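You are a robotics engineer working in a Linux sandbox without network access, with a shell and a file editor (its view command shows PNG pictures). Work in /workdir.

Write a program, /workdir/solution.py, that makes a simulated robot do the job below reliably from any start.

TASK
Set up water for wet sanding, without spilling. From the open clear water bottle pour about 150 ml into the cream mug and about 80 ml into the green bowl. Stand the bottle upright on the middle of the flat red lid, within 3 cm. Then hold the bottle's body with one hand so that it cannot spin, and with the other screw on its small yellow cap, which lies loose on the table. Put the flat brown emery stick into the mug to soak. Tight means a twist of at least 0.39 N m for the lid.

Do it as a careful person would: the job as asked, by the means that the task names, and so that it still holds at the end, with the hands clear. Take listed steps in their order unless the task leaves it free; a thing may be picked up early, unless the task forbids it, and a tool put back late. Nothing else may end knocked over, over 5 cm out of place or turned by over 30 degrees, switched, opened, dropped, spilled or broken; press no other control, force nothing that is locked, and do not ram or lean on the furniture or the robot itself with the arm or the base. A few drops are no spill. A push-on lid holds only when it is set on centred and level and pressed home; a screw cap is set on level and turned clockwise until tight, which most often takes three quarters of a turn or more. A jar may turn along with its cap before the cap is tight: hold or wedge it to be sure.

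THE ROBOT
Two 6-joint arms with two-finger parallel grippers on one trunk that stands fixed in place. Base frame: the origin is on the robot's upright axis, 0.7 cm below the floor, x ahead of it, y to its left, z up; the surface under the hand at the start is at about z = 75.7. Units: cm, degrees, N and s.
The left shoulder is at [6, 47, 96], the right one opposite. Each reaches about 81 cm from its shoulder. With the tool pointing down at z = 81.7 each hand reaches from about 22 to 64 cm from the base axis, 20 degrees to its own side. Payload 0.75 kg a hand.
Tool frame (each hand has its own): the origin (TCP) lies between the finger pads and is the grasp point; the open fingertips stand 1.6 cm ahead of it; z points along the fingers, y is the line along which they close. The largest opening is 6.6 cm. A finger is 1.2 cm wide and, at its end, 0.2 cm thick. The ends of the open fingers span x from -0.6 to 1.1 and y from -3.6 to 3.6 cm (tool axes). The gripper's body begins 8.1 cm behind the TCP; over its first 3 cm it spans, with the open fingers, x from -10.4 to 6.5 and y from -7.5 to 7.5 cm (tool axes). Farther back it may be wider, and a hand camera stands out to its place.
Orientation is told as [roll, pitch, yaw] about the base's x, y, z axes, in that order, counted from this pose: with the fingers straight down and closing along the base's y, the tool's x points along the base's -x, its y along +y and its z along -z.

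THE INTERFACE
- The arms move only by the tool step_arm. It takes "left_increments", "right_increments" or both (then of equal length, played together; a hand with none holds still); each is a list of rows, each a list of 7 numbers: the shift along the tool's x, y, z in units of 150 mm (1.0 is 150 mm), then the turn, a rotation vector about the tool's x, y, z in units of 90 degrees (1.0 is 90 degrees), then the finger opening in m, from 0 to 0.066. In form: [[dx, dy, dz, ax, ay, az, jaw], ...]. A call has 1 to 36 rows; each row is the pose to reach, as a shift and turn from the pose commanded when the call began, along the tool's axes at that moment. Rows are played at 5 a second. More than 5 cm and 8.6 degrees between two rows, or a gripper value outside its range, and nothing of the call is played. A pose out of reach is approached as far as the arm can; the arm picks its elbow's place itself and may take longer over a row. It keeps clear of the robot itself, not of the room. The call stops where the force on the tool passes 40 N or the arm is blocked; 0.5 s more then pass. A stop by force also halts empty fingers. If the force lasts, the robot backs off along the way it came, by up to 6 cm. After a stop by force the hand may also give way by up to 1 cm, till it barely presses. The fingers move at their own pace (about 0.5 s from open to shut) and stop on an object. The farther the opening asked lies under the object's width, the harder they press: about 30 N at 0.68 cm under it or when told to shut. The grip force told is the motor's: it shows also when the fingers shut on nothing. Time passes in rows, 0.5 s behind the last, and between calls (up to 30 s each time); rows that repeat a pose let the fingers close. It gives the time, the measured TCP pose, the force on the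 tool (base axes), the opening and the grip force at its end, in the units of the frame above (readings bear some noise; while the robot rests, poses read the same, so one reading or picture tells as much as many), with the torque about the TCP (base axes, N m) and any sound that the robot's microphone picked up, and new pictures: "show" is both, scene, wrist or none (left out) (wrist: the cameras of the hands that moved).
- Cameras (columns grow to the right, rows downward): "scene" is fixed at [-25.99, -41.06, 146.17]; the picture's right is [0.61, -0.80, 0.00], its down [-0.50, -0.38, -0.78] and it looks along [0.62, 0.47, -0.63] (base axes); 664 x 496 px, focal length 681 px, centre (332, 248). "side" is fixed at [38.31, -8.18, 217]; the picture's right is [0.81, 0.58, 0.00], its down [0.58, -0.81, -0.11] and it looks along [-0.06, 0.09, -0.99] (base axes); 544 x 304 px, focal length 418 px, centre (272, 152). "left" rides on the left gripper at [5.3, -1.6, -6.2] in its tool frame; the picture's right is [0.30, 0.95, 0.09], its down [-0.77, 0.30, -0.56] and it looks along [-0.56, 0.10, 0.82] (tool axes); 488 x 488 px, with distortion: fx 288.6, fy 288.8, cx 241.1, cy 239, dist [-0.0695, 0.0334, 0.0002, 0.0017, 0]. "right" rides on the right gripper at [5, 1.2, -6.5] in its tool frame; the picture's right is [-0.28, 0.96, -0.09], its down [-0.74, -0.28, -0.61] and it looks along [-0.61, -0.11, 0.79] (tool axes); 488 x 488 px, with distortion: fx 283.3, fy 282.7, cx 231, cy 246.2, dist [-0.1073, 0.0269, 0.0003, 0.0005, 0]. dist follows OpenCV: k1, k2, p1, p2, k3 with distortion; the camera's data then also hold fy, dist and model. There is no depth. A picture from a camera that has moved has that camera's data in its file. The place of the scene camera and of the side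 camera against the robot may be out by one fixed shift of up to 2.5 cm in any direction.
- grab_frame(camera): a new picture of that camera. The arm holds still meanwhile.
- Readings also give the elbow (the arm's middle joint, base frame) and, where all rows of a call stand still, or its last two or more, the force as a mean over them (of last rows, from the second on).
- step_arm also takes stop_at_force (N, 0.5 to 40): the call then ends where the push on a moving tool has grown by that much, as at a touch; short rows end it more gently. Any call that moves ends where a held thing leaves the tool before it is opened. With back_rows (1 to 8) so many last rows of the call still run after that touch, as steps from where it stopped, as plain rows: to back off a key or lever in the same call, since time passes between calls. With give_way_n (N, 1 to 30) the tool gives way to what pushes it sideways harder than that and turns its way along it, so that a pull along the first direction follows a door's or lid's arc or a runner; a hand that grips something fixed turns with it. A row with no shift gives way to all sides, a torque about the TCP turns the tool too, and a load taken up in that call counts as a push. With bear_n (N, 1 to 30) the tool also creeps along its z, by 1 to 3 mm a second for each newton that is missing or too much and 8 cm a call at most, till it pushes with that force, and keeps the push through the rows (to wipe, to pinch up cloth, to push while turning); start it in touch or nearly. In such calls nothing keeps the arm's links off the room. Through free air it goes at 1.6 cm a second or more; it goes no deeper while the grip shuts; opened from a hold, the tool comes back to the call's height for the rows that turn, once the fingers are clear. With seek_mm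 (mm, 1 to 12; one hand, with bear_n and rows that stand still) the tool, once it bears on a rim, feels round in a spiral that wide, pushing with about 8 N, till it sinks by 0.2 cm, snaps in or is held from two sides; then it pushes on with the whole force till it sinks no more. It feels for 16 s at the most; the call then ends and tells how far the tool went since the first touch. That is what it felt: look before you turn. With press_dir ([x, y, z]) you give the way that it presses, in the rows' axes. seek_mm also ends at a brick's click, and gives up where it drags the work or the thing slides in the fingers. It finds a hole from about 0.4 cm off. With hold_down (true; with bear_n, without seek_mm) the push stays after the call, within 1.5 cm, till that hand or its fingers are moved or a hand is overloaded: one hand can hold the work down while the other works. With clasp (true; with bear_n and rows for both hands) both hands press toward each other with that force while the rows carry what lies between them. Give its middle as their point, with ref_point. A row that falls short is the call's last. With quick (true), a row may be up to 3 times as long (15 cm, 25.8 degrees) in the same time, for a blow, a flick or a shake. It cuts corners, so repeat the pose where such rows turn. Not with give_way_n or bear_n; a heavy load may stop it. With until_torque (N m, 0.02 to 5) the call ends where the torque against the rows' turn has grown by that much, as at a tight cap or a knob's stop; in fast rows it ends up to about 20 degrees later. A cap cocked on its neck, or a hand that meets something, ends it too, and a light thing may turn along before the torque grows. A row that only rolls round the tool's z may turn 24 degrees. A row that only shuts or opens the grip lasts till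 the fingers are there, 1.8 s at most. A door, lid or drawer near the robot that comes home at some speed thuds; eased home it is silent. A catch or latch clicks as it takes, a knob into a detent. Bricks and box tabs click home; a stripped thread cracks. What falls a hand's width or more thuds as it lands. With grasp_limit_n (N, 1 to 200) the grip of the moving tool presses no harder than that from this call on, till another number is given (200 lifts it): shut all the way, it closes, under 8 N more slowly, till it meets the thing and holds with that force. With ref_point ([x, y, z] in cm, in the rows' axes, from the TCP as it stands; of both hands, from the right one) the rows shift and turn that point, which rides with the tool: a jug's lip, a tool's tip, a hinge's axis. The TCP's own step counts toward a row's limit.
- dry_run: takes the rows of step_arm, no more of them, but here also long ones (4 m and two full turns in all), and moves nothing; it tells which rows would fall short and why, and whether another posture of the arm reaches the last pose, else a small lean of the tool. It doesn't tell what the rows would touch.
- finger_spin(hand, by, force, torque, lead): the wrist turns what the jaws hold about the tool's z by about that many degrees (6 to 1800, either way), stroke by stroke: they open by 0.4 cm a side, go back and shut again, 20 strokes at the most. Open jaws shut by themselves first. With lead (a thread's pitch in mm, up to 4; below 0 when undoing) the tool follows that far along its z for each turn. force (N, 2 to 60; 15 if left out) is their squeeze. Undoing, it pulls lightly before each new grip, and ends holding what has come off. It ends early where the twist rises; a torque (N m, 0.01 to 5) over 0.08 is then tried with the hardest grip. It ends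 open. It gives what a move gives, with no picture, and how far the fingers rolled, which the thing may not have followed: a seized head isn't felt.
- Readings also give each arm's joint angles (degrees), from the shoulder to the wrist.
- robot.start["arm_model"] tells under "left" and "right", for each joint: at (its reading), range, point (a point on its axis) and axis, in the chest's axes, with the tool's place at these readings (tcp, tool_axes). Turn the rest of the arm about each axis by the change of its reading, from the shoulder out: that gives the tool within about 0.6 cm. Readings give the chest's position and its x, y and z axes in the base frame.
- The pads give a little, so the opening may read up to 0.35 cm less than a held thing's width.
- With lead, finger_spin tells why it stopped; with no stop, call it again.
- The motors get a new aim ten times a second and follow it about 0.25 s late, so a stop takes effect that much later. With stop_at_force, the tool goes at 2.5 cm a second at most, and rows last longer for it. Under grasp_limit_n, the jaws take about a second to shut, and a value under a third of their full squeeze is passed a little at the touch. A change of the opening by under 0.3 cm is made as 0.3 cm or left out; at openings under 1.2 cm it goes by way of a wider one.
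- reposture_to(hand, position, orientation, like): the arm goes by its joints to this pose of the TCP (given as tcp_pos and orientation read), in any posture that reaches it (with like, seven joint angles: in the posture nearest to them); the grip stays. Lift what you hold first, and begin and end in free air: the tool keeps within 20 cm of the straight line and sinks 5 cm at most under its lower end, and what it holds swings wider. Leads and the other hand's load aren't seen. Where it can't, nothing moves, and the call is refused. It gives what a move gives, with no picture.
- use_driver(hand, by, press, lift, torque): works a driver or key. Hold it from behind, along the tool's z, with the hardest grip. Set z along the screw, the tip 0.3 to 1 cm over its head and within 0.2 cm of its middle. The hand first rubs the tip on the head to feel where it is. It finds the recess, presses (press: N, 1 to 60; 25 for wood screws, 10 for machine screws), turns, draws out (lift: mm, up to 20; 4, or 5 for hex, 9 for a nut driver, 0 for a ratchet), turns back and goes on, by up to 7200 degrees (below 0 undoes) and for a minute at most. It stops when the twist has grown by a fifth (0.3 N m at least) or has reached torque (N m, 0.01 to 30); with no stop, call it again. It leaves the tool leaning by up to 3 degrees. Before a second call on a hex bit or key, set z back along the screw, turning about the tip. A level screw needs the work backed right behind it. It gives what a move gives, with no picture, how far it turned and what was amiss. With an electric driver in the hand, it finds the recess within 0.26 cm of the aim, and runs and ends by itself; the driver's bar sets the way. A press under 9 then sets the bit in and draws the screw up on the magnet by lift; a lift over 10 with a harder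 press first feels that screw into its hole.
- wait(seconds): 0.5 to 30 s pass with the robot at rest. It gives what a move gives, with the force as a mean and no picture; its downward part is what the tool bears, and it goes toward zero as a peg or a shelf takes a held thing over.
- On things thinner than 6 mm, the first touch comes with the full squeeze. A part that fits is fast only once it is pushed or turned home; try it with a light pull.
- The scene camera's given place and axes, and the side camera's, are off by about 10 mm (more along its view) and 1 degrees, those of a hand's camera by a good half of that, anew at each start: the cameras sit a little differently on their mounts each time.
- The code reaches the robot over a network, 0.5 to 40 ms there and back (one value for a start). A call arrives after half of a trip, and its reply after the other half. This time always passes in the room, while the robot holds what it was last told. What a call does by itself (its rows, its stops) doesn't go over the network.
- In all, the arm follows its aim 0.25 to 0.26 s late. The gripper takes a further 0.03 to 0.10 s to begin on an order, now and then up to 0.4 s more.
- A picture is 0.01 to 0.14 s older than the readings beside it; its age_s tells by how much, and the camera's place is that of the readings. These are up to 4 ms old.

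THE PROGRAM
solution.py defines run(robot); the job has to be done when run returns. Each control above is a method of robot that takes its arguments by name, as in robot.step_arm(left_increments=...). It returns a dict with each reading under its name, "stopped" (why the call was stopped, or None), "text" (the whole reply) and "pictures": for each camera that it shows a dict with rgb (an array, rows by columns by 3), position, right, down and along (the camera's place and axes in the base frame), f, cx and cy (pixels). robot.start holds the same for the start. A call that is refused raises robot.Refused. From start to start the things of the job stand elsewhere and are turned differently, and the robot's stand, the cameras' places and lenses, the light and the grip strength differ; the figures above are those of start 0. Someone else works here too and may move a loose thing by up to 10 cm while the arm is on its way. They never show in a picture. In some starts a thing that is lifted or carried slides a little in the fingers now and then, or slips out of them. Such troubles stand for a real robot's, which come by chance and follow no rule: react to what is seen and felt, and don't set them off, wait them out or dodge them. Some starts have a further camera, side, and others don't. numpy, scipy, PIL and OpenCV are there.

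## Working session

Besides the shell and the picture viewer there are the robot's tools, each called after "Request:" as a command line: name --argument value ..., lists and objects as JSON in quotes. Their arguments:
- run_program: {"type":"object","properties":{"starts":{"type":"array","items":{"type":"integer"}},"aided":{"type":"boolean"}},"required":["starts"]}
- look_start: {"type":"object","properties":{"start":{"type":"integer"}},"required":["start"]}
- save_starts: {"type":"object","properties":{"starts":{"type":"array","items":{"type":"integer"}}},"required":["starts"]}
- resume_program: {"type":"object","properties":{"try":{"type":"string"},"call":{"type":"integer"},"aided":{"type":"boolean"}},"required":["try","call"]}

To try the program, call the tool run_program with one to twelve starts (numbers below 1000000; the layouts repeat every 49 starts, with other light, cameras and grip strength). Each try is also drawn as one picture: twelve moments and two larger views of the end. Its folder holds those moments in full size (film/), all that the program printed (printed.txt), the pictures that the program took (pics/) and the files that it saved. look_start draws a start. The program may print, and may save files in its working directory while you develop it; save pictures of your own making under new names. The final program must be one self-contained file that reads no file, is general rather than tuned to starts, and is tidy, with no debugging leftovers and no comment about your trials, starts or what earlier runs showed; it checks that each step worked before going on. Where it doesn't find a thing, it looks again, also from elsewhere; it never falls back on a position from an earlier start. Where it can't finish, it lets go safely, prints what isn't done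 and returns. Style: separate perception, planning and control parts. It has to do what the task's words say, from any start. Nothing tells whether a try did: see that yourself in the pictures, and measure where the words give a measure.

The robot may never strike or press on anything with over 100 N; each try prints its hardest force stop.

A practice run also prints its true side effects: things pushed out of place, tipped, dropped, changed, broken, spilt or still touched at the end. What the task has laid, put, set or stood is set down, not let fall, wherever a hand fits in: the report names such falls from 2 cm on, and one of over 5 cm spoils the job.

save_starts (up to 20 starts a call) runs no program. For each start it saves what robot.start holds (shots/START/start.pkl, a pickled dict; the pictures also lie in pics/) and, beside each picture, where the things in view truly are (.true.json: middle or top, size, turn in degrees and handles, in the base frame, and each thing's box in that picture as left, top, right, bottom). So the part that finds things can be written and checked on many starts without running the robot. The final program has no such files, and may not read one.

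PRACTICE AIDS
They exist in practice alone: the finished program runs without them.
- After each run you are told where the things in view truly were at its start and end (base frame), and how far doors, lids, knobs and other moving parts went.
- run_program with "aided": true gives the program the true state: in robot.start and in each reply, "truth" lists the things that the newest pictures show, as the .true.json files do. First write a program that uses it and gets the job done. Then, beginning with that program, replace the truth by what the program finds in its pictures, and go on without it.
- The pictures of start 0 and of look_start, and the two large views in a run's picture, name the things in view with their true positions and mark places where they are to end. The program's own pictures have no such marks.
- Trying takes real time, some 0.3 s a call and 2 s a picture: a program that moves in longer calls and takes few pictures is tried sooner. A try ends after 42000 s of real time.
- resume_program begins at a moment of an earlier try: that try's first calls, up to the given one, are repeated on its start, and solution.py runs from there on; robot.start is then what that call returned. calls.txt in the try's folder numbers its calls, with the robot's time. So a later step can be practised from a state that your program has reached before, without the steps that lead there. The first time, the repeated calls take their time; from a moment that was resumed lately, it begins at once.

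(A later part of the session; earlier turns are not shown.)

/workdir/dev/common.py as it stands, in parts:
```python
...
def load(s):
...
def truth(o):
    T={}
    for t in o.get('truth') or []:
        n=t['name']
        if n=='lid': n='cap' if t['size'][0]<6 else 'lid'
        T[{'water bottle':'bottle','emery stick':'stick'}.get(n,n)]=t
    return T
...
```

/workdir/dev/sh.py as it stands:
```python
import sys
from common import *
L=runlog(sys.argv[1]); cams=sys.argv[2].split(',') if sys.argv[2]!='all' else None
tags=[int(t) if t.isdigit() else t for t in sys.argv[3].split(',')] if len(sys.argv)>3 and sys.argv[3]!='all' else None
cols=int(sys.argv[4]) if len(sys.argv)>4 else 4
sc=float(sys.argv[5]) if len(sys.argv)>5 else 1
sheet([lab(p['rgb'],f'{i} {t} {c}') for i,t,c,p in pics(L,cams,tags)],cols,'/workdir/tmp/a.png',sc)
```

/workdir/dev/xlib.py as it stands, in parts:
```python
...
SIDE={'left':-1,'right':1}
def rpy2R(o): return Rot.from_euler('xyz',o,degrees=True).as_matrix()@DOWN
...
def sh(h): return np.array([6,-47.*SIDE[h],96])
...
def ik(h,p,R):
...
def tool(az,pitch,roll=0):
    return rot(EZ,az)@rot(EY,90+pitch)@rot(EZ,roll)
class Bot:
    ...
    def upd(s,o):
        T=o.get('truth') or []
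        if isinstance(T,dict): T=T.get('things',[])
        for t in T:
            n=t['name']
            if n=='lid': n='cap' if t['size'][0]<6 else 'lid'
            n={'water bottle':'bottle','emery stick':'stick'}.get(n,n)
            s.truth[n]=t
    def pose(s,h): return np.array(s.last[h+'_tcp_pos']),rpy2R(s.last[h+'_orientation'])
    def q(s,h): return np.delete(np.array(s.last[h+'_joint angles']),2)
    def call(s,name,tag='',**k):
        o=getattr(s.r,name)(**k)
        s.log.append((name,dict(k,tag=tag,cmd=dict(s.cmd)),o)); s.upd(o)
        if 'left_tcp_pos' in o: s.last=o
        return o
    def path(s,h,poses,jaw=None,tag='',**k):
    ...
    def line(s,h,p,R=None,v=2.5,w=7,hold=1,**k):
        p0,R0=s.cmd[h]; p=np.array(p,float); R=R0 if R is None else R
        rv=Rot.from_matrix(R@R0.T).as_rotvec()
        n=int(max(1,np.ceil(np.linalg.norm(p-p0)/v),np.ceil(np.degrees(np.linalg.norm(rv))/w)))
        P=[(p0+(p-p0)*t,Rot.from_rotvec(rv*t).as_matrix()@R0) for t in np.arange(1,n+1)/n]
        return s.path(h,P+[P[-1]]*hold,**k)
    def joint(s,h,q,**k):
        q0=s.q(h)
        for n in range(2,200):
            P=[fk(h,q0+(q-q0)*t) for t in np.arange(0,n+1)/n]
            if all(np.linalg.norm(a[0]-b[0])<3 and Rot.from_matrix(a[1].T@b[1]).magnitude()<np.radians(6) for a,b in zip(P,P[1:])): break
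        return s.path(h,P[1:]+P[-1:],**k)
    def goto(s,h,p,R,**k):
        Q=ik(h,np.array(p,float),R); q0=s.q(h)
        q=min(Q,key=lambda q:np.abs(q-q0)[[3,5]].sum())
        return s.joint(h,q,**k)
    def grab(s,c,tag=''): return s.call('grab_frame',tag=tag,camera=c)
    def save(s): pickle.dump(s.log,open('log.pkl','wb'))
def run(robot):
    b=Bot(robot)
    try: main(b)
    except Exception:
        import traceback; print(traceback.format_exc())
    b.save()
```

Request:
run_program --starts '[0]' --aided true

```text
start 0: the program ran to its end; ended at 123 s after 105 calls; force stops 0; side effects: none; picture: runs/005_start0/film.png
truly, at the start (base frame, cm): water bottle middle [39.0, -1.1, 86.4], turned -104.0 degrees; mug middle [36.8, 25.7, 80.5], turned 101.0 degrees; bowl middle [43.7, -20.9, 78.0], turned 14.0 degrees; lid middle [25.9, -11.2, 77.6], turned 84.0 degrees; emery stick middle [28.9, -26.6, 76.2], turned -163.0 degrees; lid middle [28.0, 0.2, 76.4], turned 97.0 degrees; springless cord lock middle [51.7, 16.2, 76.3], turned 58.0 degrees; cord lock button middle [52.3, 17.1, 76.3], slid to -0.0 (shut 0.0, open 0.4); cord lock button middle [53.1, 12.4, 76.3], slid to -0.0 (shut 0.0, open 0.4); blocked cord lock middle [53.8, 11.5, 76.3], turned -144.0 degrees; cord lock button middle [54.2, 9.5, 76.3], slid to -0.0 (shut 0.0, open 0.4); cord lock middle [53.2, 2.7, 76.3], turned 34.0 degrees; blocked cord lock middle [54.1, 6.0, 76.3], turned 143.0 degrees; cord lock button middle [54.8, 6.9, 76.3], slid to -0.0 (shut 0.0, open 0.4); cord lock middle [55.1, 8.8, 76.3], turned -129.0 degrees; cord lock button middle [56.8, 4.9, 76.3], slid to -0.0 (shut 0.0, open 0.4)
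truly, at the end (base frame, cm): water bottle middle [39.0, -1.1, 86.4], turned -104.0 degrees; mug middle [36.8, 25.7, 80.5], turned 101.0 degrees; bowl middle [43.7, -20.9, 78.0], turned 14.0 degrees; lid middle [25.9, -11.2, 77.6], turned 84.0 degrees; emery stick middle [28.9, -26.6, 76.2], turned -163.0 degrees; bowl middle [59.6, -20.5, 78.0], turned 84.0 degrees; cord lock middle [62.3, -10.4, 76.3], turned 176.0 degrees; cord lock button middle [59.0, -2.4, 76.3], slid to -0.0 (shut 0.0, open 0.4); cord lock middle [67.4, -9.6, 76.3], turned 43.0 degrees; bowl middle [73.0, -22.5, 78.0], turned 84.0 degrees; springless cord lock middle [59.9, -1.7, 76.3], turned -55.0 degrees; cord lock button middle [60.1, 0.5, 76.3], slid to -0.0 (shut 0.0, open 0.4); cord lock button middle [68.4, -5.4, 76.3], slid to -0.0 (shut 0.0, open 0.4); cord lock middle [70.2, -7.5, 76.3], turned 96.0 degrees; cord lock middle [53.2, 2.7, 76.3], turned 34.0 degrees; lid middle [28.0, 0.2, 76.4], turned 97.0 degrees
truly, parts that move: cord lock button slides from 0 (shut) to 4 (open) mm: -0 at the start, -0 to -0 on the way, -0 at the end
.1, 1.4]
j5 [0.  0.  0.  0.  0.  2.2] | [-0.22  0.37 -0.08 -0.61  0.01  3.23] | [-0.2  0.4 -0.2 -0.6  0.1  3.2] [1.5, 2.0, 1.1]
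j5 [0. 0. 0. 0. 0. 2.] | [-0.22  0.36 -0.09 -0.6   0.05  3.24] | [-0.2  0.4 -0.2 -0.6  0.1  3.2] [5.6, 6.0, 2.4]
j5 [0.  0.  0.  0.  0.  1.8] | [-0.22  0.36 -0.09 -0.6   0.05  3.24] | [-0.2  0.4 -0.2 -0.6  0.1  3.2] [5.2, 5.1, 2.2]
j5 [0.  0.  0.  0.  0.  1.6] | [-0.17  0.35 -0.06  0.3   0.13  2.05] | [-0.2  0.4 -0.2  0.2  0.3  2.1] [5.3, 2.1, -0.7]
j5 [0.  0.  0.  0.  0.  1.3] | [-0.19  0.34 -0.06  0.25  0.18  1.86] | [-0.2  0.4 -0.2  0.2  0.3  1.9] [6.2, 3.2, 1.9]
j5 [0. 0. 0. 0. 0. 1.] | [-0.19  0.36 -0.06  0.21  0.13  1.74] | [-0.2  0.4 -0.2  0.2  0.3  1.7] [1.1, 1.0, 0.5]
j5 [0.  0.  0.  0.  0.  0.5] | [-0.22  0.34 -0.05 -0.09  0.19  1.37] | [-0.2  0.4 -0.2  0.   0.3  1.2] [2.3, 0.8, 1.8]
j5 [0. 0. 0. 0. 0. 0.] | [-0.22  0.36 -0.09 -0.51  0.18  1.15] | [-0.2  0.4 -0.2 -0.5  0.3  1.1] [6.1, 4.8, 3.5]
j5 [ 0.  0.  0.  0.  0. -1.] | [-0.22  0.38 -0.1  -0.33  0.13 -0.16] | [-0.2  0.4 -0.2 -0.2  0.2 -0.3] [0.4, 1.1, 0.4]
j5 [ 0.   0.   0.   0.   0.  -1.1] | [-0.2   0.39 -0.11 -0.32  0.11 -0.19] | [-0.2  0.4 -0.2 -0.3  0.2 -0.3] [1.0, 0.5, 0.3]
j5 [ 0.   0.   0.   0.   0.  -1.2] | [-0.2   0.39 -0.11 -0.32  0.11 -0.19] | [-0.2  0.4 -0.2 -0.3  0.2 -0.3] [0.4, 0.8, 1.1]
j5 [ 0.  0.  0.  0.  0. -0.] | [-0.19  0.33 -0.07  0.18  0.17  0.15] | [-0.2  0.4 -0.2  0.1  0.2  0.2] [0.2, -0.2, -1.8]
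[-0.2  0.4 -0.2  0.1  0.2  0.2] [ 52.75 -16.95 115.67]
[-0.2  0.4 -0.2  0.1  0.2  0.2] [ 52.75 -16.95 115.67]
[-0.2  0.4 -0.2  0.1  0.2  0.2] [ 52.75 -16.95 115.67]
```

```bash
cd /workdir/runs; cat 005*/printed.txt | python3 -c "
import sys,re
for l in sys.stdin:
    m=re.match(r'j(\d)',l)
    if m:
        j=int(m[1]); P=[[float(x) for x in re.findall(r'-?\d+\.?\d*',p)] for p in l[2:].split('|')]
        print(f'j{j}:{P[0][j]:.1f}>{P[1][j]:.2f}',end=' ')
    else: print(l.strip())
"
```

```text
[0. 0. 0. 0. 0. 0.] | [ 0.   -0.9  -0.19  0.15  0.83  0.64] | [-0.1 -0.8 -0.3  0.   0.9  0.8] [0.4, 0.6, 6.1]
[0. 0. 0. 0. 0. 0.] | [ 0.   -0.9  -0.19  0.15  0.83  0.64] | [-0.1 -0.8 -0.3  0.   0.9  0.8] [0.8, 0.5, 7.3]
[0. 0. 0. 0. 0. 0.] | [ 0.   -0.9  -0.19  0.15  0.83  0.64] | [-0.1 -0.8 -0.3  0.   0.9  0.8] [0.7, 1.1, 6.8]
j0:1.0>0.73 j0:2.0>1.79 j0:2.2>2.00 j0:2.4>2.05 j0:2.2>2.05 j0:2.0>1.87 j0:1.8>1.86 j0:1.6>1.54 j0:1.3>1.25 j0:1.0>0.91 j0:0.5>0.35 j0:0.0>-0.16 j0:-1.0>-1.17 j0:-1.1>-1.25 j0:-1.2>-1.27 j0:0.0>-0.32 j1:1.0>0.25 j1:2.0>1.33 j1:2.2>1.46 j1:2.4>1.77 j1:2.2>1.78 j1:2.0>1.79 j1:1.8>1.76 j1:1.6>1.77 j1:1.3>1.77 j1:1.0>1.77 j1:0.5>1.76 j1:0.0>1.64 j1:-1.0>0.43 j1:-1.1>0.35 j1:-1.2>0.35 j1:0.0>0.34 j2:1.0>0.86 j2:2.0>1.97 j2:2.2>1.99 j2:2.4>2.34 j2:2.2>2.34 j2:2.0>2.38 j2:1.8>2.37 j2:1.6>2.12 j2:1.3>1.89 j2:1.0>1.62 j2:0.5>1.05 j2:0.0>0.48 j2:-1.0>-0.32 j2:-1.1>-0.58 j2:-1.2>-0.71 j2:0.0>-0.42 j3:1.0>0.90 j3:2.0>1.47 j3:2.2>2.30 j3:2.4>2.30 j3:2.2>2.30 j3:2.0>1.26 j3:1.8>0.98 j3:1.6>1.14 j3:1.3>1.39 j3:1.0>1.45 j3:0.5>0.51 j3:0.0>0.49 j3:-1.0>-0.63 j3:-1.1>-0.68 j3:-1.2>-0.68 j3:0.0>-0.21 j4:1.0>0.86 j4:2.0>1.60 j4:2.2>2.46 j4:2.4>2.45 j4:2.2>2.45 j4:2.0>2.45 j4:1.8>2.04 j4:1.6>2.05 j4:1.3>1.55 j4:1.0>1.49 j4:0.5>1.23 j4:0.0>0.54 j4:-1.0>-0.60 j4:-1.1>-0.60 j4:-1.2>-0.69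 j4:0.0>-0.00 j5:1.0>2.04 j5:2.0>2.57 j5:2.2>3.23 j5:2.4>3.23 j5:2.2>3.23 j5:2.0>3.24 j5:1.8>3.24 j5:1.6>2.05 j5:1.3>1.86 j5:1.0>1.74 j5:0.5>1.37 j5:0.0>1.15 j5:-1.0>-0.16 j5:-1.1>-0.19 j5:-1.2>-0.19 j5:-0.0>0.15 [-0.2  0.4 -0.2  0.1  0.2  0.2] [ 52.75 -16.95 115.67]
[-0.2  0.4 -0.2  0.1  0.2  0.2] [ 52.75 -16.95 115.67]
[-0.2  0.4 -0.2  0.1  0.2  0.2] [ 52.75 -16.95 115.67]
```

```bash
cd /workdir/dev && python3 - <<'EOF'
s=open('xlib.py').read()
s=s.replace("            s.truth[n]=t\n","            if n=='bowl' and n in s.truth and np.linalg.norm(np.subtract(t['centre'],s.truth[n]['centre']))>11: continue\n            s.truth[n]=t\n")
s=s.replace("    def grab(","""    def settle(s,h,p,R,n=6,tol=.12,**k):
        for i in range(n):
            pm,Rm=s.pose(h); e=p-pm; r=Rot.from_matrix(R@Rm.T).as_rotvec()
            if np.linalg.norm(e)<tol and np.degrees(np.linalg.norm(r))<.8: break
            pc,Rc=s.cmd[h]; s.path(h,[(pc+e,Rot.from_rotvec(r*.7).as_matrix()@Rc)]*2,tag='settle')
    def by(s,h,d,**k): return s.line(h,s.cmd[h][0]+d,**k)
    def mount(s,h):
        P=s.r.start['pictures'][h]; R=rpy2R(s.r.start[h+'_orientation'])
        return R.T@(P['position']-s.r.start[h+'_tcp_pos']), R.T@np.array([P['right'],P['down'],P['along']]).T
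    def lookpose(s,h,target,az,pitch,roll,dist,aim=18):
        R=tool(az,pitch,roll); c,M=s.mount(h)
        d=R@np.array([-np.sin(np.radians(aim)),M[1,2],np.cos(np.radians(aim))]); d/=np.linalg.norm(d)
        return np.array(target)-d*dist-R@c,R
    def grab(""")
s+="""
def azim(h,p):
    d=np.array(p)[:2]-sh(h)[:2]; return np.degrees(np.arctan2(d[1],d[0]))
def mugc(t):
    a=np.radians(t['yaw']); return np.array([*(np.array(t['centre'][:2])-1.9*np.array([np.cos(a),np.sin(a)])),t['foot_top_z'][1]])
"""
s=s.replace("    b.save()\n","    b.save(); print(' '*1500)\n")
open('xlib.py','w').write(s)
EOF
cat > e3.py <<'EOF'
def main(b):
    h='left'; g='right'
    B=np.array(b.truth['bottle']['centre']); z0=b.truth['bottle']['foot_top_z'][0]; M=mugc(b.truth['mug'])
    az=azim(h,B)+12
    R=tool(az,15); G=np.array([B[0],B[1],z0+10.5])
    b.by(g,[0,-12,8]); b.by(h,[0,0,5])
    b.goto(h,G-R[:,2]*7+[0,0,15],R,tag='high')
    b.line(h,G-R[:,2]*7,tag='pre'); b.settle(h,G-R[:,2]*7,R); b.grab(h,'pre')
    for i in range(3):
        b.by(h,R[:,2]*2,v=.5,show='wrist',tag='in'); print(b.truth['bottle'])
    b.by(h,R[:,2]*1,v=.5,show='both',tag='in'); print(b.truth['bottle'])
    b.by(h,0,jaw=5.2,hold=5,show='both',tag='shut'); print(b.truth['bottle'])
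    b.by(h,[0,0,10],v=1,show='both',tag='lift'); print(b.truth['bottle'])
EOF
cat xlib.py e3.py > ../solution.py
```

```text
(no output)
```

Request:
run_program --starts '[0]' --aided true

```text
start 0: the program ran to its end; ended at 23 s after 13 calls; force stops 0; side effects: water bottle is still touched; picture: runs/006_start0/film.png
truly, at the start (base frame, cm): water bottle middle [39.0, -1.1, 86.4], turned -104.0 degrees; mug middle [36.8, 25.7, 80.5], turned 101.0 degrees; bowl middle [43.7, -20.9, 78.0], turned 14.0 degrees; lid middle [25.9, -11.2, 77.6], turned 84.0 degrees; emery stick middle [28.9, -26.6, 76.2], turned -163.0 degrees; lid middle [28.0, 0.2, 76.4], turned 97.0 degrees; springless cord lock middle [51.7, 16.2, 76.3], turned 58.0 degrees; cord lock button middle [52.3, 17.1, 76.3], slid to -0.0 (shut 0.0, open 0.4); cord lock button middle [53.1, 12.4, 76.3], slid to -0.0 (shut 0.0, open 0.4); blocked cord lock middle [53.8, 11.5, 76.3], turned -144.0 degrees; cord lock button middle [54.2, 9.5, 76.3], slid to -0.0 (shut 0.0, open 0.4); cord lock middle [53.2, 2.7, 76.3], turned 34.0 degrees; blocked cord lock middle [54.1, 6.0, 76.3], turned 143.0 degrees; cord lock button middle [54.8, 6.9, 76.3], slid to -0.0 (shut 0.0, open 0.4); cord lock middle [55.1, 8.8, 76.3], turned -129.0 degrees; cord lock button middle [56.8, 4.9, 76.3], slid to -0.0 (shut 0.0, open 0.4)
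truly, at the end (base frame, cm): water bottle middle [39.4, -2.7, 93.0], turned -105.0 degrees; mug middle [36.8, 25.7, 80.5], turned 101.0 degrees; bowl middle [43.7, -20.9, 78.0], turned 14.0 degrees; lid middle [25.9, -11.2, 77.6], turned 84.0 degrees; emery stick middle [28.9, -26.6, 76.2], turned -163.0 degrees; lid middle [28.0, 0.2, 76.4], turned 97.0 degrees; cord lock button middle [59.0, -2.4, 76.3], slid to -0.0 (shut 0.0, open 0.4); springless cord lock middle [59.9, -1.7, 76.3], turned -55.0 degrees; cord lock button middle [60.1, 0.5, 76.3], slid to -0.0 (shut 0.0, open 0.4); cord lock middle [61.0, 1.3, 76.3], turned -47.0 degrees; cord lock middle [57.9, 13.9, 76.3], turned -29.0 degrees; cord lock middle [62.3, -10.4, 76.3], turned 176.0 degrees; bowl middle [59.6, -20.5, 78.0], turned 84.0 degrees; cord lock middle [66.7, 5.1, 76.3], turned 180.0 degrees; cord lock middle [67.4, -9.6, 76.3], turned 43.0 degrees; cord lock middle [65.9, -13.4, 76.3], turned -176.0 degrees
truly, parts that move: cord lock button slides from 0 (shut) to 4 (open) mm: -0 at the start, -0 to -0 on the way, -0 at the end
lt': 6, 'foot_top_z': [75.5, 97.6]}
[11] t=18.5 in left p=[38.72 -0.64 85.98] err=[-0.06  0.13  0.56] rerr=[-0.4 -0.1  0.2] q=[ 61.4  36.9 110.   25.2 -43.6 -14.1] F=[-8.3, 10.9, 6.8] T=[-0.24, -0.16, 0.17] jaw=6.6 0.1
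{'name': 'water bottle', 'centre': [39.6, -2.6, 86.6], 'size': [6.4, 6.4, 21.3], 'yaw': -106.0, 'tilt': 9, 'foot_top_z': [75.4, 97.8]}
[12] t=20.4 shut left p=[38.9  -0.65 86.01] err=[0.12 0.12 0.59] rerr=[-0.3 -0.3  0.4] q=[ 61.3  37.  109.7  25.6 -43.6 -14.6] F=[-4.8, 9.8, 5.5] T=[-0.26, -0.28, -0.03] jaw=5.49 14.9
{'name': 'water bottle', 'centre': [39.5, -2.9, 86.6], 'size': [6.4, 6.4, 21.3], 'yaw': -106.0, 'tilt': 10, 'foot_top_z': [75.4, 97.8]}
[13] t=23.2 lift left p=[38.66 -0.47 92.56] err=[-0.12  0.3  -2.86] rerr=[ 2.7  1.6 -0. ] q=[ 61.3  25.8 110.   34.5 -30.8 -25.9] F=[3.4, -9.0, -15.1] T=[-0.17, -0.12, 0.17] jaw=5.47 14.6
{'name': 'water bottle', 'centre': [39.4, -2.7, 93.0], 'size': [6.4, 6.4, 21.3], 'yaw': -105.0, 'tilt': 11, 'foot_top_z': [81.8, 104.3]}
```

```bash
cd /workdir/runs; cat 006*/printed.txt | cut -c1-230; cd ../dev; python3 sh.py 6 left all 4
```

```text
[1] t=1.9  right p=[ 27.4  -21.78 115.14] err=[ 0.25  0.31 -0.47] rerr=[-0.3  0.5  0. ] q=[ 49.7  -2.1  74.9   0.1 108.5  49.6] F=[9.6, 13.3, 8.4] T=[0.24, -0.4, -0.06] jaw=6.6 0.1
[2] t=3.1  left p=[ 26.66  11.58 112.85] err=[-0.08  0.24  0.24] rerr=[-0.2 -0.1  0.1] q=[ 59.7  13.   59.7   0.1 107.8  59.8] F=[-10.4, 16.7, -13.5] T=[-0.3, -0.05, 0.0] jaw=6.6 0.0
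[3] t=9.0 high left p=[ 34.26   3.31 102.03] err=[ 0.16 -0.25 -0.98] rerr=[ 0.8  0.8 -0.2] q=[ 64.7   6.6 119.3  48.9 -27.2 -39.6] F=[8.4, -14.5, -4.1] T=[0.14, 0.17, -0.27] jaw=6.6 0.1
[4] t=10.9 pre left p=[34.23  3.38 88.58] err=[ 0.13 -0.18  0.57] rerr=[-0.4 -0.1  0.2] q=[ 64.9  27.3 123.9  28.  -49.  -13.4] F=[-0.7, 3.7, 8.0] T=[0.22, 0.29, -0.03] jaw=6.6 0.1
[5] t=11.9 settle left p=[34.19  3.41 88.22] err=[ 0.22 -0.33  0.78] rerr=[-0.9 -0.4  0.2] q=[ 64.9  28.1 124.   27.5 -50.2 -12.7] F=[1.6, -3.4, 5.8] T=[0.26, 0.29, 0.01] jaw=6.6 0.1
[6] t=12.8 settle left p=[34.01  3.53 87.98] err=[ 0.13 -0.35  0.74] rerr=[-1.  -0.6 -0.2] q=[ 64.9  28.1 124.5  26.8 -50.2 -12.4] F=[-0.1, -1.8, 4.2] T=[-0.2, -0.29, 0.0] jaw=6.6 0.1
[8] t=14.3 in left p=[35.15  2.64 87.25] err=[-0.13  0.09  0.53] rerr=[-0.5 -0.1 -0.1] q=[ 63.9  30.3 121.2  26.3 -48.4 -12.6] F=[-6.4, 11.0, 6.4] T=[-0.25, -0.18, 0.17] jaw=6.6 0.0
{'name': 'water bottle', 'centre': [39.0, -1.1, 86.4], 'size': [6.4, 6.4, 21.3], 'yaw': -104.0, 'tilt': 0, 'foot_top_z': [75.7, 97.0]}
[9] t=15.8 in left p=[36.69  1.31 86.73] err=[0.01 0.09 0.53] rerr=[-0.6 -0.   0. ] q=[ 62.7  33.  116.7  25.7 -46.5 -13. ] F=[-8.2, 11.0, 6.2] T=[-0.23, -0.19, 0.17] jaw=6.6 0.0
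{'name': 'water bottle', 'centre': [39.0, -1.1, 86.4], 'size': [6.4, 6.4, 21.3], 'yaw': -104.0, 'tilt': 0, 'foot_top_z': [75.7, 97.0]}
[10] t=17.4 in left p=[38.01  0.02 86.22] err=[-0.07  0.13  0.54] rerr=[-0.3 -0.1 -0. ] q=[ 61.8  35.6 112.3  25.3 -44.6 -13.8] F=[-7.2, 11.8, 7.0] T=[-0.22, -0.3, 0.1] jaw=6.6 0.1
{'name': 'water bottle', 'centre': [39.4, -2.3, 86.6], 'size': [6.4, 6.4, 21.3], 'yaw': -105.0, 'tilt': 6, 'foot_top_z': [75.5, 97.6]}
[11] t=18.5 in left p=[38.72 -0.64 85.98] err=[-0.06  0.13  0.56] rerr=[-0.4 -0.1  0.2] q=[ 61.4  36.9 110.   25.2 -43.6 -14.1] F=[-8.3, 10.9, 6.8] T=[-0.24, -0.16, 0.17] jaw=6.6 0.1
{'name': 'water bottle', 'centre': [39.6, -2.6, 86.6], 'size': [6.4, 6.4, 21.3], 'yaw': -106.0, 'tilt': 9, 'foot_top_z': [75.4, 97.8]}
[12] t=20.4 shut left p=[38.9  -0.65 86.01] err=[0.12 0.12 0.59] rerr=[-0.3 -0.3  0.4] q=[ 61.3  37.  109.7  25.6 -43.6 -14.6] F=[-4.8, 9.8, 5.5] T=[-0.26, -0.28, -0.03] jaw=5.49 14.9
{'name': 'water bottle', 'centre': [39.5, -2.9, 86.6], 'size': [6.4, 6.4, 21.3], 'yaw': -106.0, 'tilt': 10, 'foot_top_z': [75.4, 97.8]}
[13] t=23.2 lift left p=[38.66 -0.47 92.56] err=[-0.12  0.3  -2.86] rerr=[ 2.7  1.6 -0. ] q=[ 61.3  25.8 110.   34.5 -30.8 -25.9] F=[3.4, -9.0, -15.1] T=[-0.17, -0.12, 0.17] jaw=5.47 14.6
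{'name': 'water bottle', 'centre': [39.4, -2.7, 93.0], 'size': [6.4, 6.4, 21.3], 'yaw': -105.0, 'tilt': 11, 'foot_top_z': [81.8, 104.3]}
                                                                                                                                                                                                                                      
```

View /workdir/tmp/a.png

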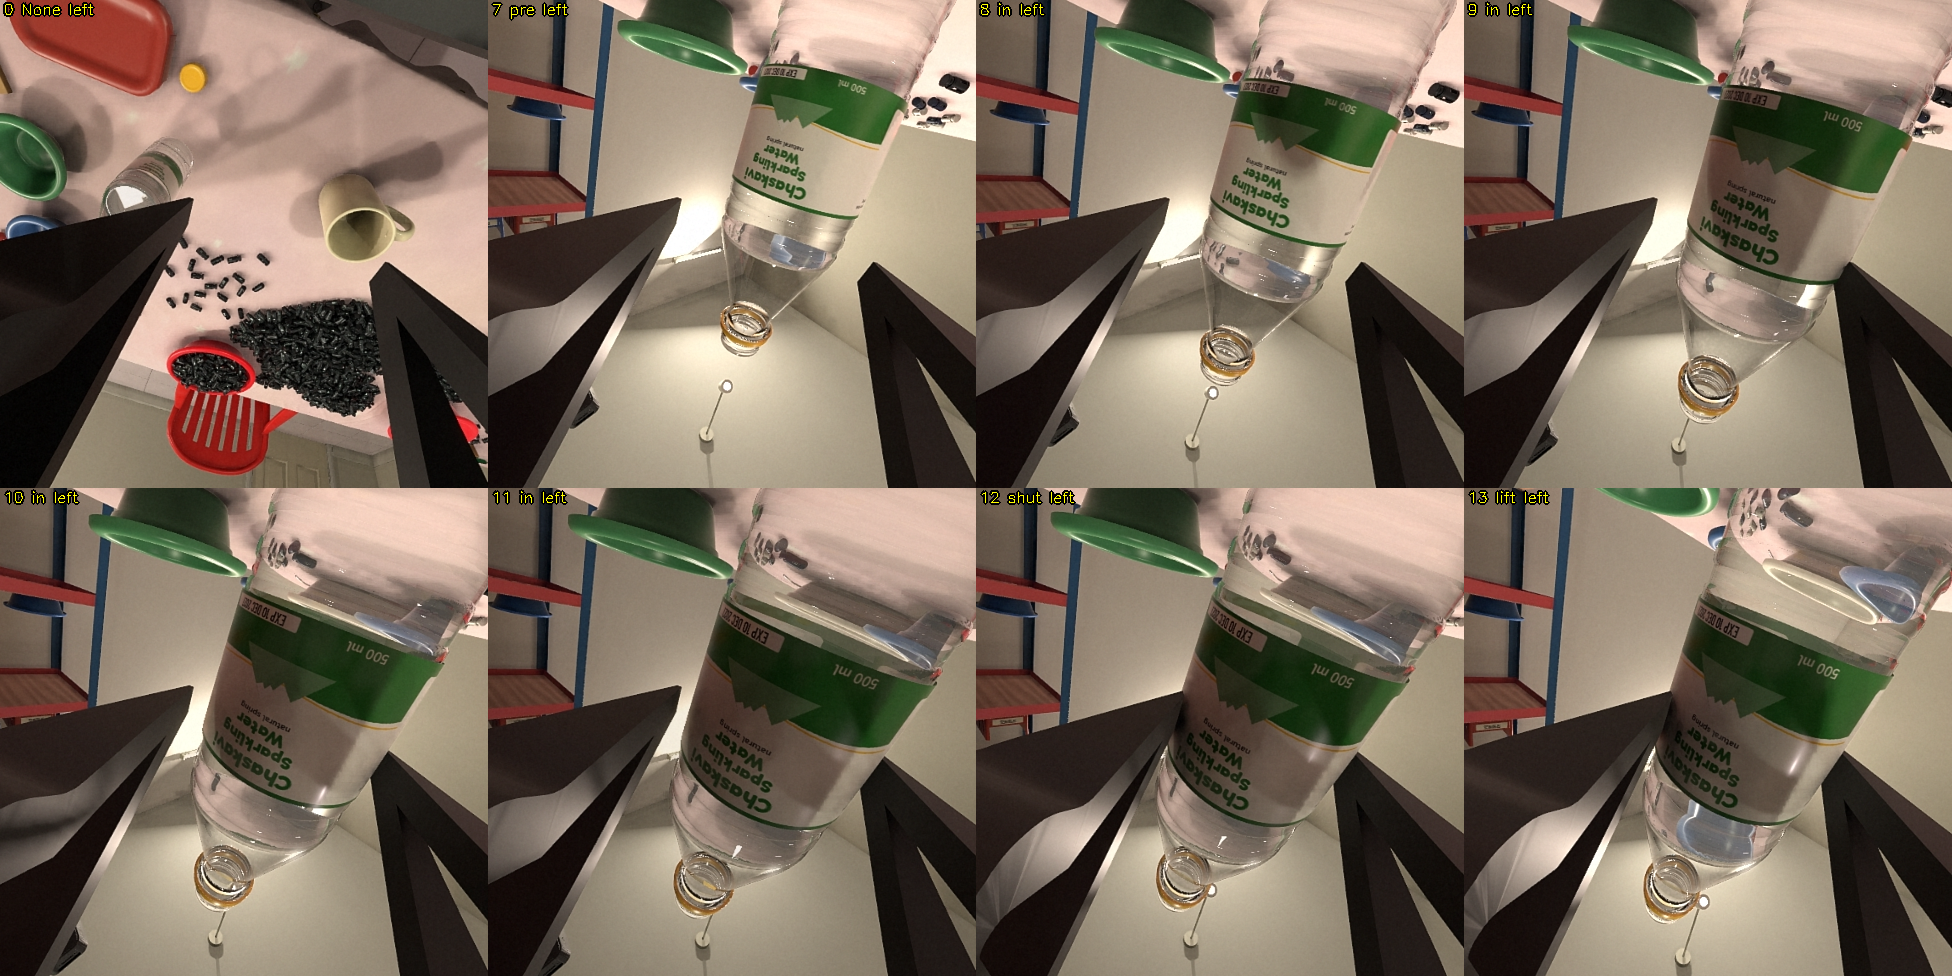

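```bash
cd /workdir/dev && cat > e4.py <<'EOF'
def main(b):
    B=np.array(b.truth['bottle']['centre']); z0=b.truth['bottle']['foot_top_z'][0]
    rng=np.random.default_rng(1)
    park=np.array([0,-10,90,0,90,0.])
    b.report=lambda *a:None
    for h in SIDE: b.by(h,[0,0,5]); b.joint(h,park)
    Lc=np.array(b.truth['lid']['centre'])
    for h in SIDE:
        V=[]
        while len(V)<18:
            T=np.array([Lc[0]+8,Lc[1]+3,z0])+rng.normal(size=3)*[2,3,0]
            p,R=b.lookpose(h,T,azim(h,T)+rng.uniform(-60,60),rng.uniform(25,115),rng.uniform(-170,170),rng.uniform(40,55))
            if (R@[-.31,0,.95])[2]>-.62: continue
            low=min((p+R@c)[2] for c in ([0,0,2],[-10.5,3,-8],[-10.5,-3,-8],[6.5,7.5,-8],[6.5,-7.5,-8]))
            Q=[q for q in ik(h,p,R) if abs(q[3])<100 and abs(q[5])<168 and q[4]<122]
            if low<z0+26 or not Q or p[0]<22 or (p-20*R[:,2])[0]<18: continue
            V.append(Q[0])
        V.sort(key=lambda q:q[5])
        for i,q in enumerate(V):
            b.joint(h,q,tag='mv',jaw=[6.6,6.6,5,6.6,3.2,6.6][i%6]); b.call('wait',seconds=.5); b.grab(h,'view')
        b.joint(h,park)
EOF
cat xlib.py e4.py > ../solution.py
```

```text
(no output)
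```

Request:
run_program --starts '[0,4,7]' --aided true

```text
start 0: the program ran to its end; ended at 147 s after 114 calls; force stops 0; side effects: none; picture: runs/007_start0/film.png
truly, at the start (base frame, cm): water bottle middle [39.0, -1.1, 86.4], turned -104.0 degrees; mug middle [36.8, 25.7, 80.5], turned 101.0 degrees; bowl middle [43.7, -20.9, 78.0], turned 14.0 degrees; lid middle [25.9, -11.2, 77.6], turned 84.0 degrees; emery stick middle [28.9, -26.6, 76.2], turned -163.0 degrees; lid middle [28.0, 0.2, 76.4], turned 97.0 degrees; springless cord lock middle [51.7, 16.2, 76.3], turned 58.0 degrees; cord lock button middle [52.3, 17.1, 76.3], slid to -0.0 (shut 0.0, open 0.4); cord lock button middle [53.1, 12.4, 76.3], slid to -0.0 (shut 0.0, open 0.4); blocked cord lock middle [53.8, 11.5, 76.3], turned -144.0 degrees; cord lock button middle [54.2, 9.5, 76.3], slid to -0.0 (shut 0.0, open 0.4); cord lock middle [53.2, 2.7, 76.3], turned 34.0 degrees; blocked cord lock middle [54.1, 6.0, 76.3], turned 143.0 degrees; cord lock button middle [54.8, 6.9, 76.3], slid to -0.0 (shut 0.0, open 0.4); cord lock middle [55.1, 8.8, 76.3], turned -129.0 degrees; cord lock button middle [56.8, 4.9, 76.3], slid to -0.0 (shut 0.0, open 0.4)
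truly, at the end (base frame, cm): water bottle middle [39.0, -1.1, 86.4], turned -104.0 degrees; mug middle [36.8, 25.7, 80.5], turned 101.0 degrees; bowl middle [43.7, -20.9, 78.0], turned 14.0 degrees; lid middle [25.9, -11.2, 77.6], turned 84.0 degrees; emery stick middle [28.9, -26.6, 76.2], turned -163.0 degrees
truly, parts that move: cord lock button slides from 0 (shut) to 4 (open) mm: -0 at the start, -0 to -0 on the way, -0 at the end

start 4: the program ran to its end; ended at 153 s after 114 calls; force stops 0; side effects: none; picture: runs/007_start4/film.png
truly, at the start (base frame, cm): water bottle middle [42.3, 2.0, 86.3], turned -45.0 degrees; mug middle [33.8, 29.3, 80.4], turned -116.0 degrees; bowl middle [50.4, -13.6, 77.9], turned -102.0 degrees; lid middle [30.6, -2.0, 77.5], turned 103.0 degrees; emery stick middle [36.5, -20.4, 76.2], turned -57.0 degrees; lid middle [31.3, 9.8, 76.3], turned 129.0 degrees; cord lock button middle [53.2, 16.8, 76.2], slid to -0.0 (shut 0.0, open 0.4); cord lock middle [54.0, 17.7, 76.2], turned 47.0 degrees; springless cord lock middle [49.6, 30.5, 76.2], turned 71.0 degrees; cord lock button middle [51.8, 27.2, 76.2], slid to -0.0 (shut 0.0, open 0.4); blocked cord lock middle [54.2, 21.1, 76.2], turned 156.0 degrees; blocked cord lock middle [52.7, 26.4, 76.2], turned -131.0 degrees; cord lock button middle [53.5, 24.6, 76.2], slid to -0.0 (shut 0.0, open 0.4); cord lock middle [54.5, 24.1, 76.2], turned -116.0 degrees; cord lock button middle [57.0, 20.6, 76.2], slid to -0.0 (shut 0.0, open 0.4); cord lock button middle [55.8, 28.5, 76.2], slid to -0.0 (shut 0.0, open 0.4)
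truly, at the end (base frame, cm): water bottle middle [42.3, 2.0, 86.3], turned -45.0 degrees; mug middle [33.8, 29.3, 80.4], turned -116.0 degrees; bowl middle [50.4, -13.6, 77.9], turned -102.0 degrees; lid middle [30.6, -2.0, 77.5], turned 103.0 degrees; emery stick middle [36.5, -20.4, 76.2], turned -57.0 degrees; cord lock button middle [50.0, 31.6, 76.2], slid to -0.0 (shut 0.0, open 0.4); springless cord lock middle [49.6, 30.5, 76.2], turned 71.0 degrees; cord lock button middle [51.8, 27.2, 76.2], slid to -0.0 (shut 0.0, open 0.4); cord lock middle [56.1, 29.6, 76.2], turned -17.0 degrees; cord lock middle [58.4, 31.3, 76.2], turned 93.0 degrees; blocked cord lock middle [52.7, 26.4, 76.2], turned -131.0 degrees; cord lock button middle [55.8, 28.5, 76.2], slid to -0.0 (shut 0.0, open 0.4); cord lock button middle [53.5, 24.6, 76.2], slid to -0.0 (shut 0.0, open 0.4); cord lock middle [58.4, 27.6, 76.2], turned 92.0 degrees; cord lock middle [54.5, 24.1, 76.2], turned -116.0 degrees; untrimmed cord lock middle [64.4, 34.1, 76.2], turned 125.0 degrees
truly, parts that move: cord lock button slides from 0 (shut) to 4 (open) mm: -0 at the start, -0 to -0 on the way, -0 at the end

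start 7: the program ran to its end; ended at 155 s after 114 calls; force stops 0; side effects: none; picture: runs/007_start7/film.png
truly, at the start (base frame, cm): water bottle middle [40.7, 9.5, 85.8], turned 50.0 degrees; mug middle [40.1, 22.4, 79.9], turned 138.0 degrees; bowl middle [45.8, -8.3, 77.4], turned 100.0 degrees; lid middle [28.4, -1.8, 77.0], turned 95.0 degrees; emery stick middle [31.8, -19.2, 75.6], turned 134.0 degrees; lid middle [29.1, 9.7, 75.8], turned 142.0 degrees; cord lock button middle [51.6, 16.5, 75.7], slid to -0.0 (shut 0.0, open 0.4); cord lock middle [52.4, 17.3, 75.7], turned 46.0 degrees; blocked cord lock middle [52.6, 20.8, 75.7], turned 155.0 degrees; springless cord lock middle [48.3, 30.2, 75.7], turned 70.0 degrees; cord lock button middle [52.0, 24.2, 75.7], slid to -0.0 (shut 0.0, open 0.4); blocked cord lock middle [51.2, 26.1, 75.7], turned -133.0 degrees; cord lock middle [53.0, 23.7, 75.7], turned -118.0 degrees; cord lock button middle [55.5, 20.2, 75.7], slid to -0.0 (shut 0.0, open 0.4); cord lock middle [56.6, 20.4, 75.7], turned -83.0 degrees; cord lock button middle [54.4, 28.1, 75.7], slid to -0.0 (shut 0.0, open 0.4)
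truly, at the end (base frame, cm): water bottle middle [40.7, 9.5, 85.8], turned 50.0 degrees; mug middle [40.1, 22.4, 79.9], turned 138.0 degrees; bowl middle [45.8, -8.3, 77.4], turned 100.0 degrees; lid middle [28.4, -1.8, 77.0], turned 95.0 degrees; emery stick middle [31.8, -19.2, 75.6], turned 134.0 degrees; springless cord lock middle [48.3, 30.2, 75.7], turned 70.0 degrees; half-headed cord lock middle [54.6, 33.2, 75.7], turned 74.0 degrees; cord lock button middle [50.4, 26.9, 75.7], slid to -0.0 (shut 0.0, open 0.4); cord lock middle [54.7, 29.2, 75.7], turned -18.0 degrees; cord lock middle [57.1, 30.8, 75.7], turned 91.0 degrees; cord lock button middle [54.4, 28.1, 75.7], slid to -0.0 (shut 0.0, open 0.4); blocked cord lock middle [51.2, 26.1, 75.7], turned -133.0 degrees; cord lock button middle [52.0, 24.2, 75.7], slid to -0.0 (shut 0.0, open 0.4); cord lock middle [57.0, 27.1, 75.7], turned 91.0 degrees; cord lock middle [53.0, 23.7, 75.7], turned -118.0 degrees; untrimmed cord lock middle [63.1, 33.6, 75.7], turned 124.0 degrees
truly, parts that move: cord lock button slides from 0 (shut) to 4 (open) mm: -0 at the start, -0 to -0 on the way, -0 at the end
```

```bash
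cd /workdir/runs; ls; cat 00[789]*/printed.txt | cut -c1-230; cd ../dev; python3 sh.py 8 left,right view 9 0.45
```

```text
004_start0
005_start0
006_start0
007_start0
007_start4
007_start7
                                                                                                                                                                                                                                      
                                                                                                                                                                                                                                      
                                                                                                                                                                                                                                      Traceback (most recent call last):
  File "/workdir/dev/sh.py", line 3, in <module>
    L=runlog(sys.argv[1]); cams=sys.argv[2].split(',') if sys.argv[2]!='all' else None
  File "/workdir/dev/common.py", line 24, in runlog
    d=sorted(glob.glob(f'/workdir/runs/{int(n):03d}_*'))[0]
      ~~~~~~~~~~~~~~~~~~~~~~~~~~~~~~~~~~~~~~~~~~~~~~~~~~^^^
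IndexError: list index out of range
```

View /workdir/tmp/a.png

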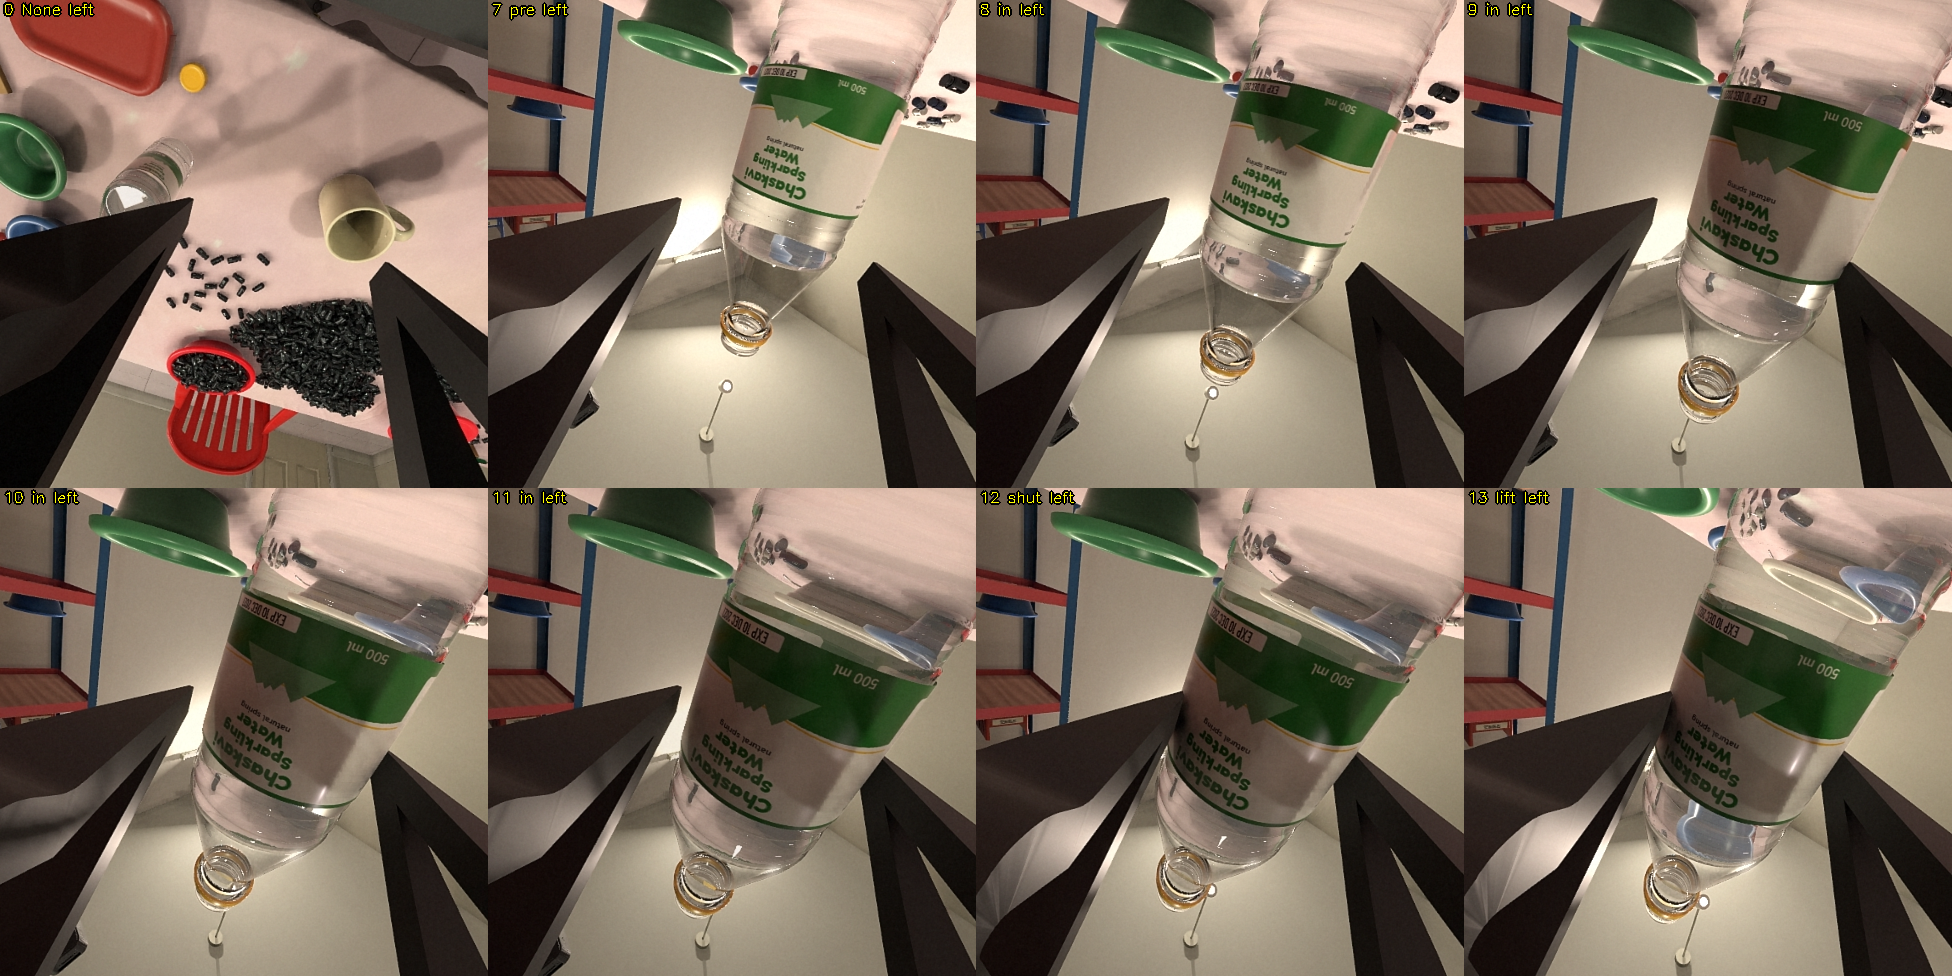

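```bash
cd /workdir/dev && cat >> common.py <<'EOF'
def rundir(n):
    n=str(n); a,_,b=n.partition('_')
    return sorted(glob.glob(f'/workdir/runs/{int(a):03d}_start{b or "*"}*' if not b else f'/workdir/runs/{int(a):03d}_start{b}'))[0]
def runlog(n): return pickle.load(open(rundir(n)+'/log.pkl','rb'))
EOF
python3 sh.py 7_4 left,right view 9 0.45
```

```text
(no output)
```

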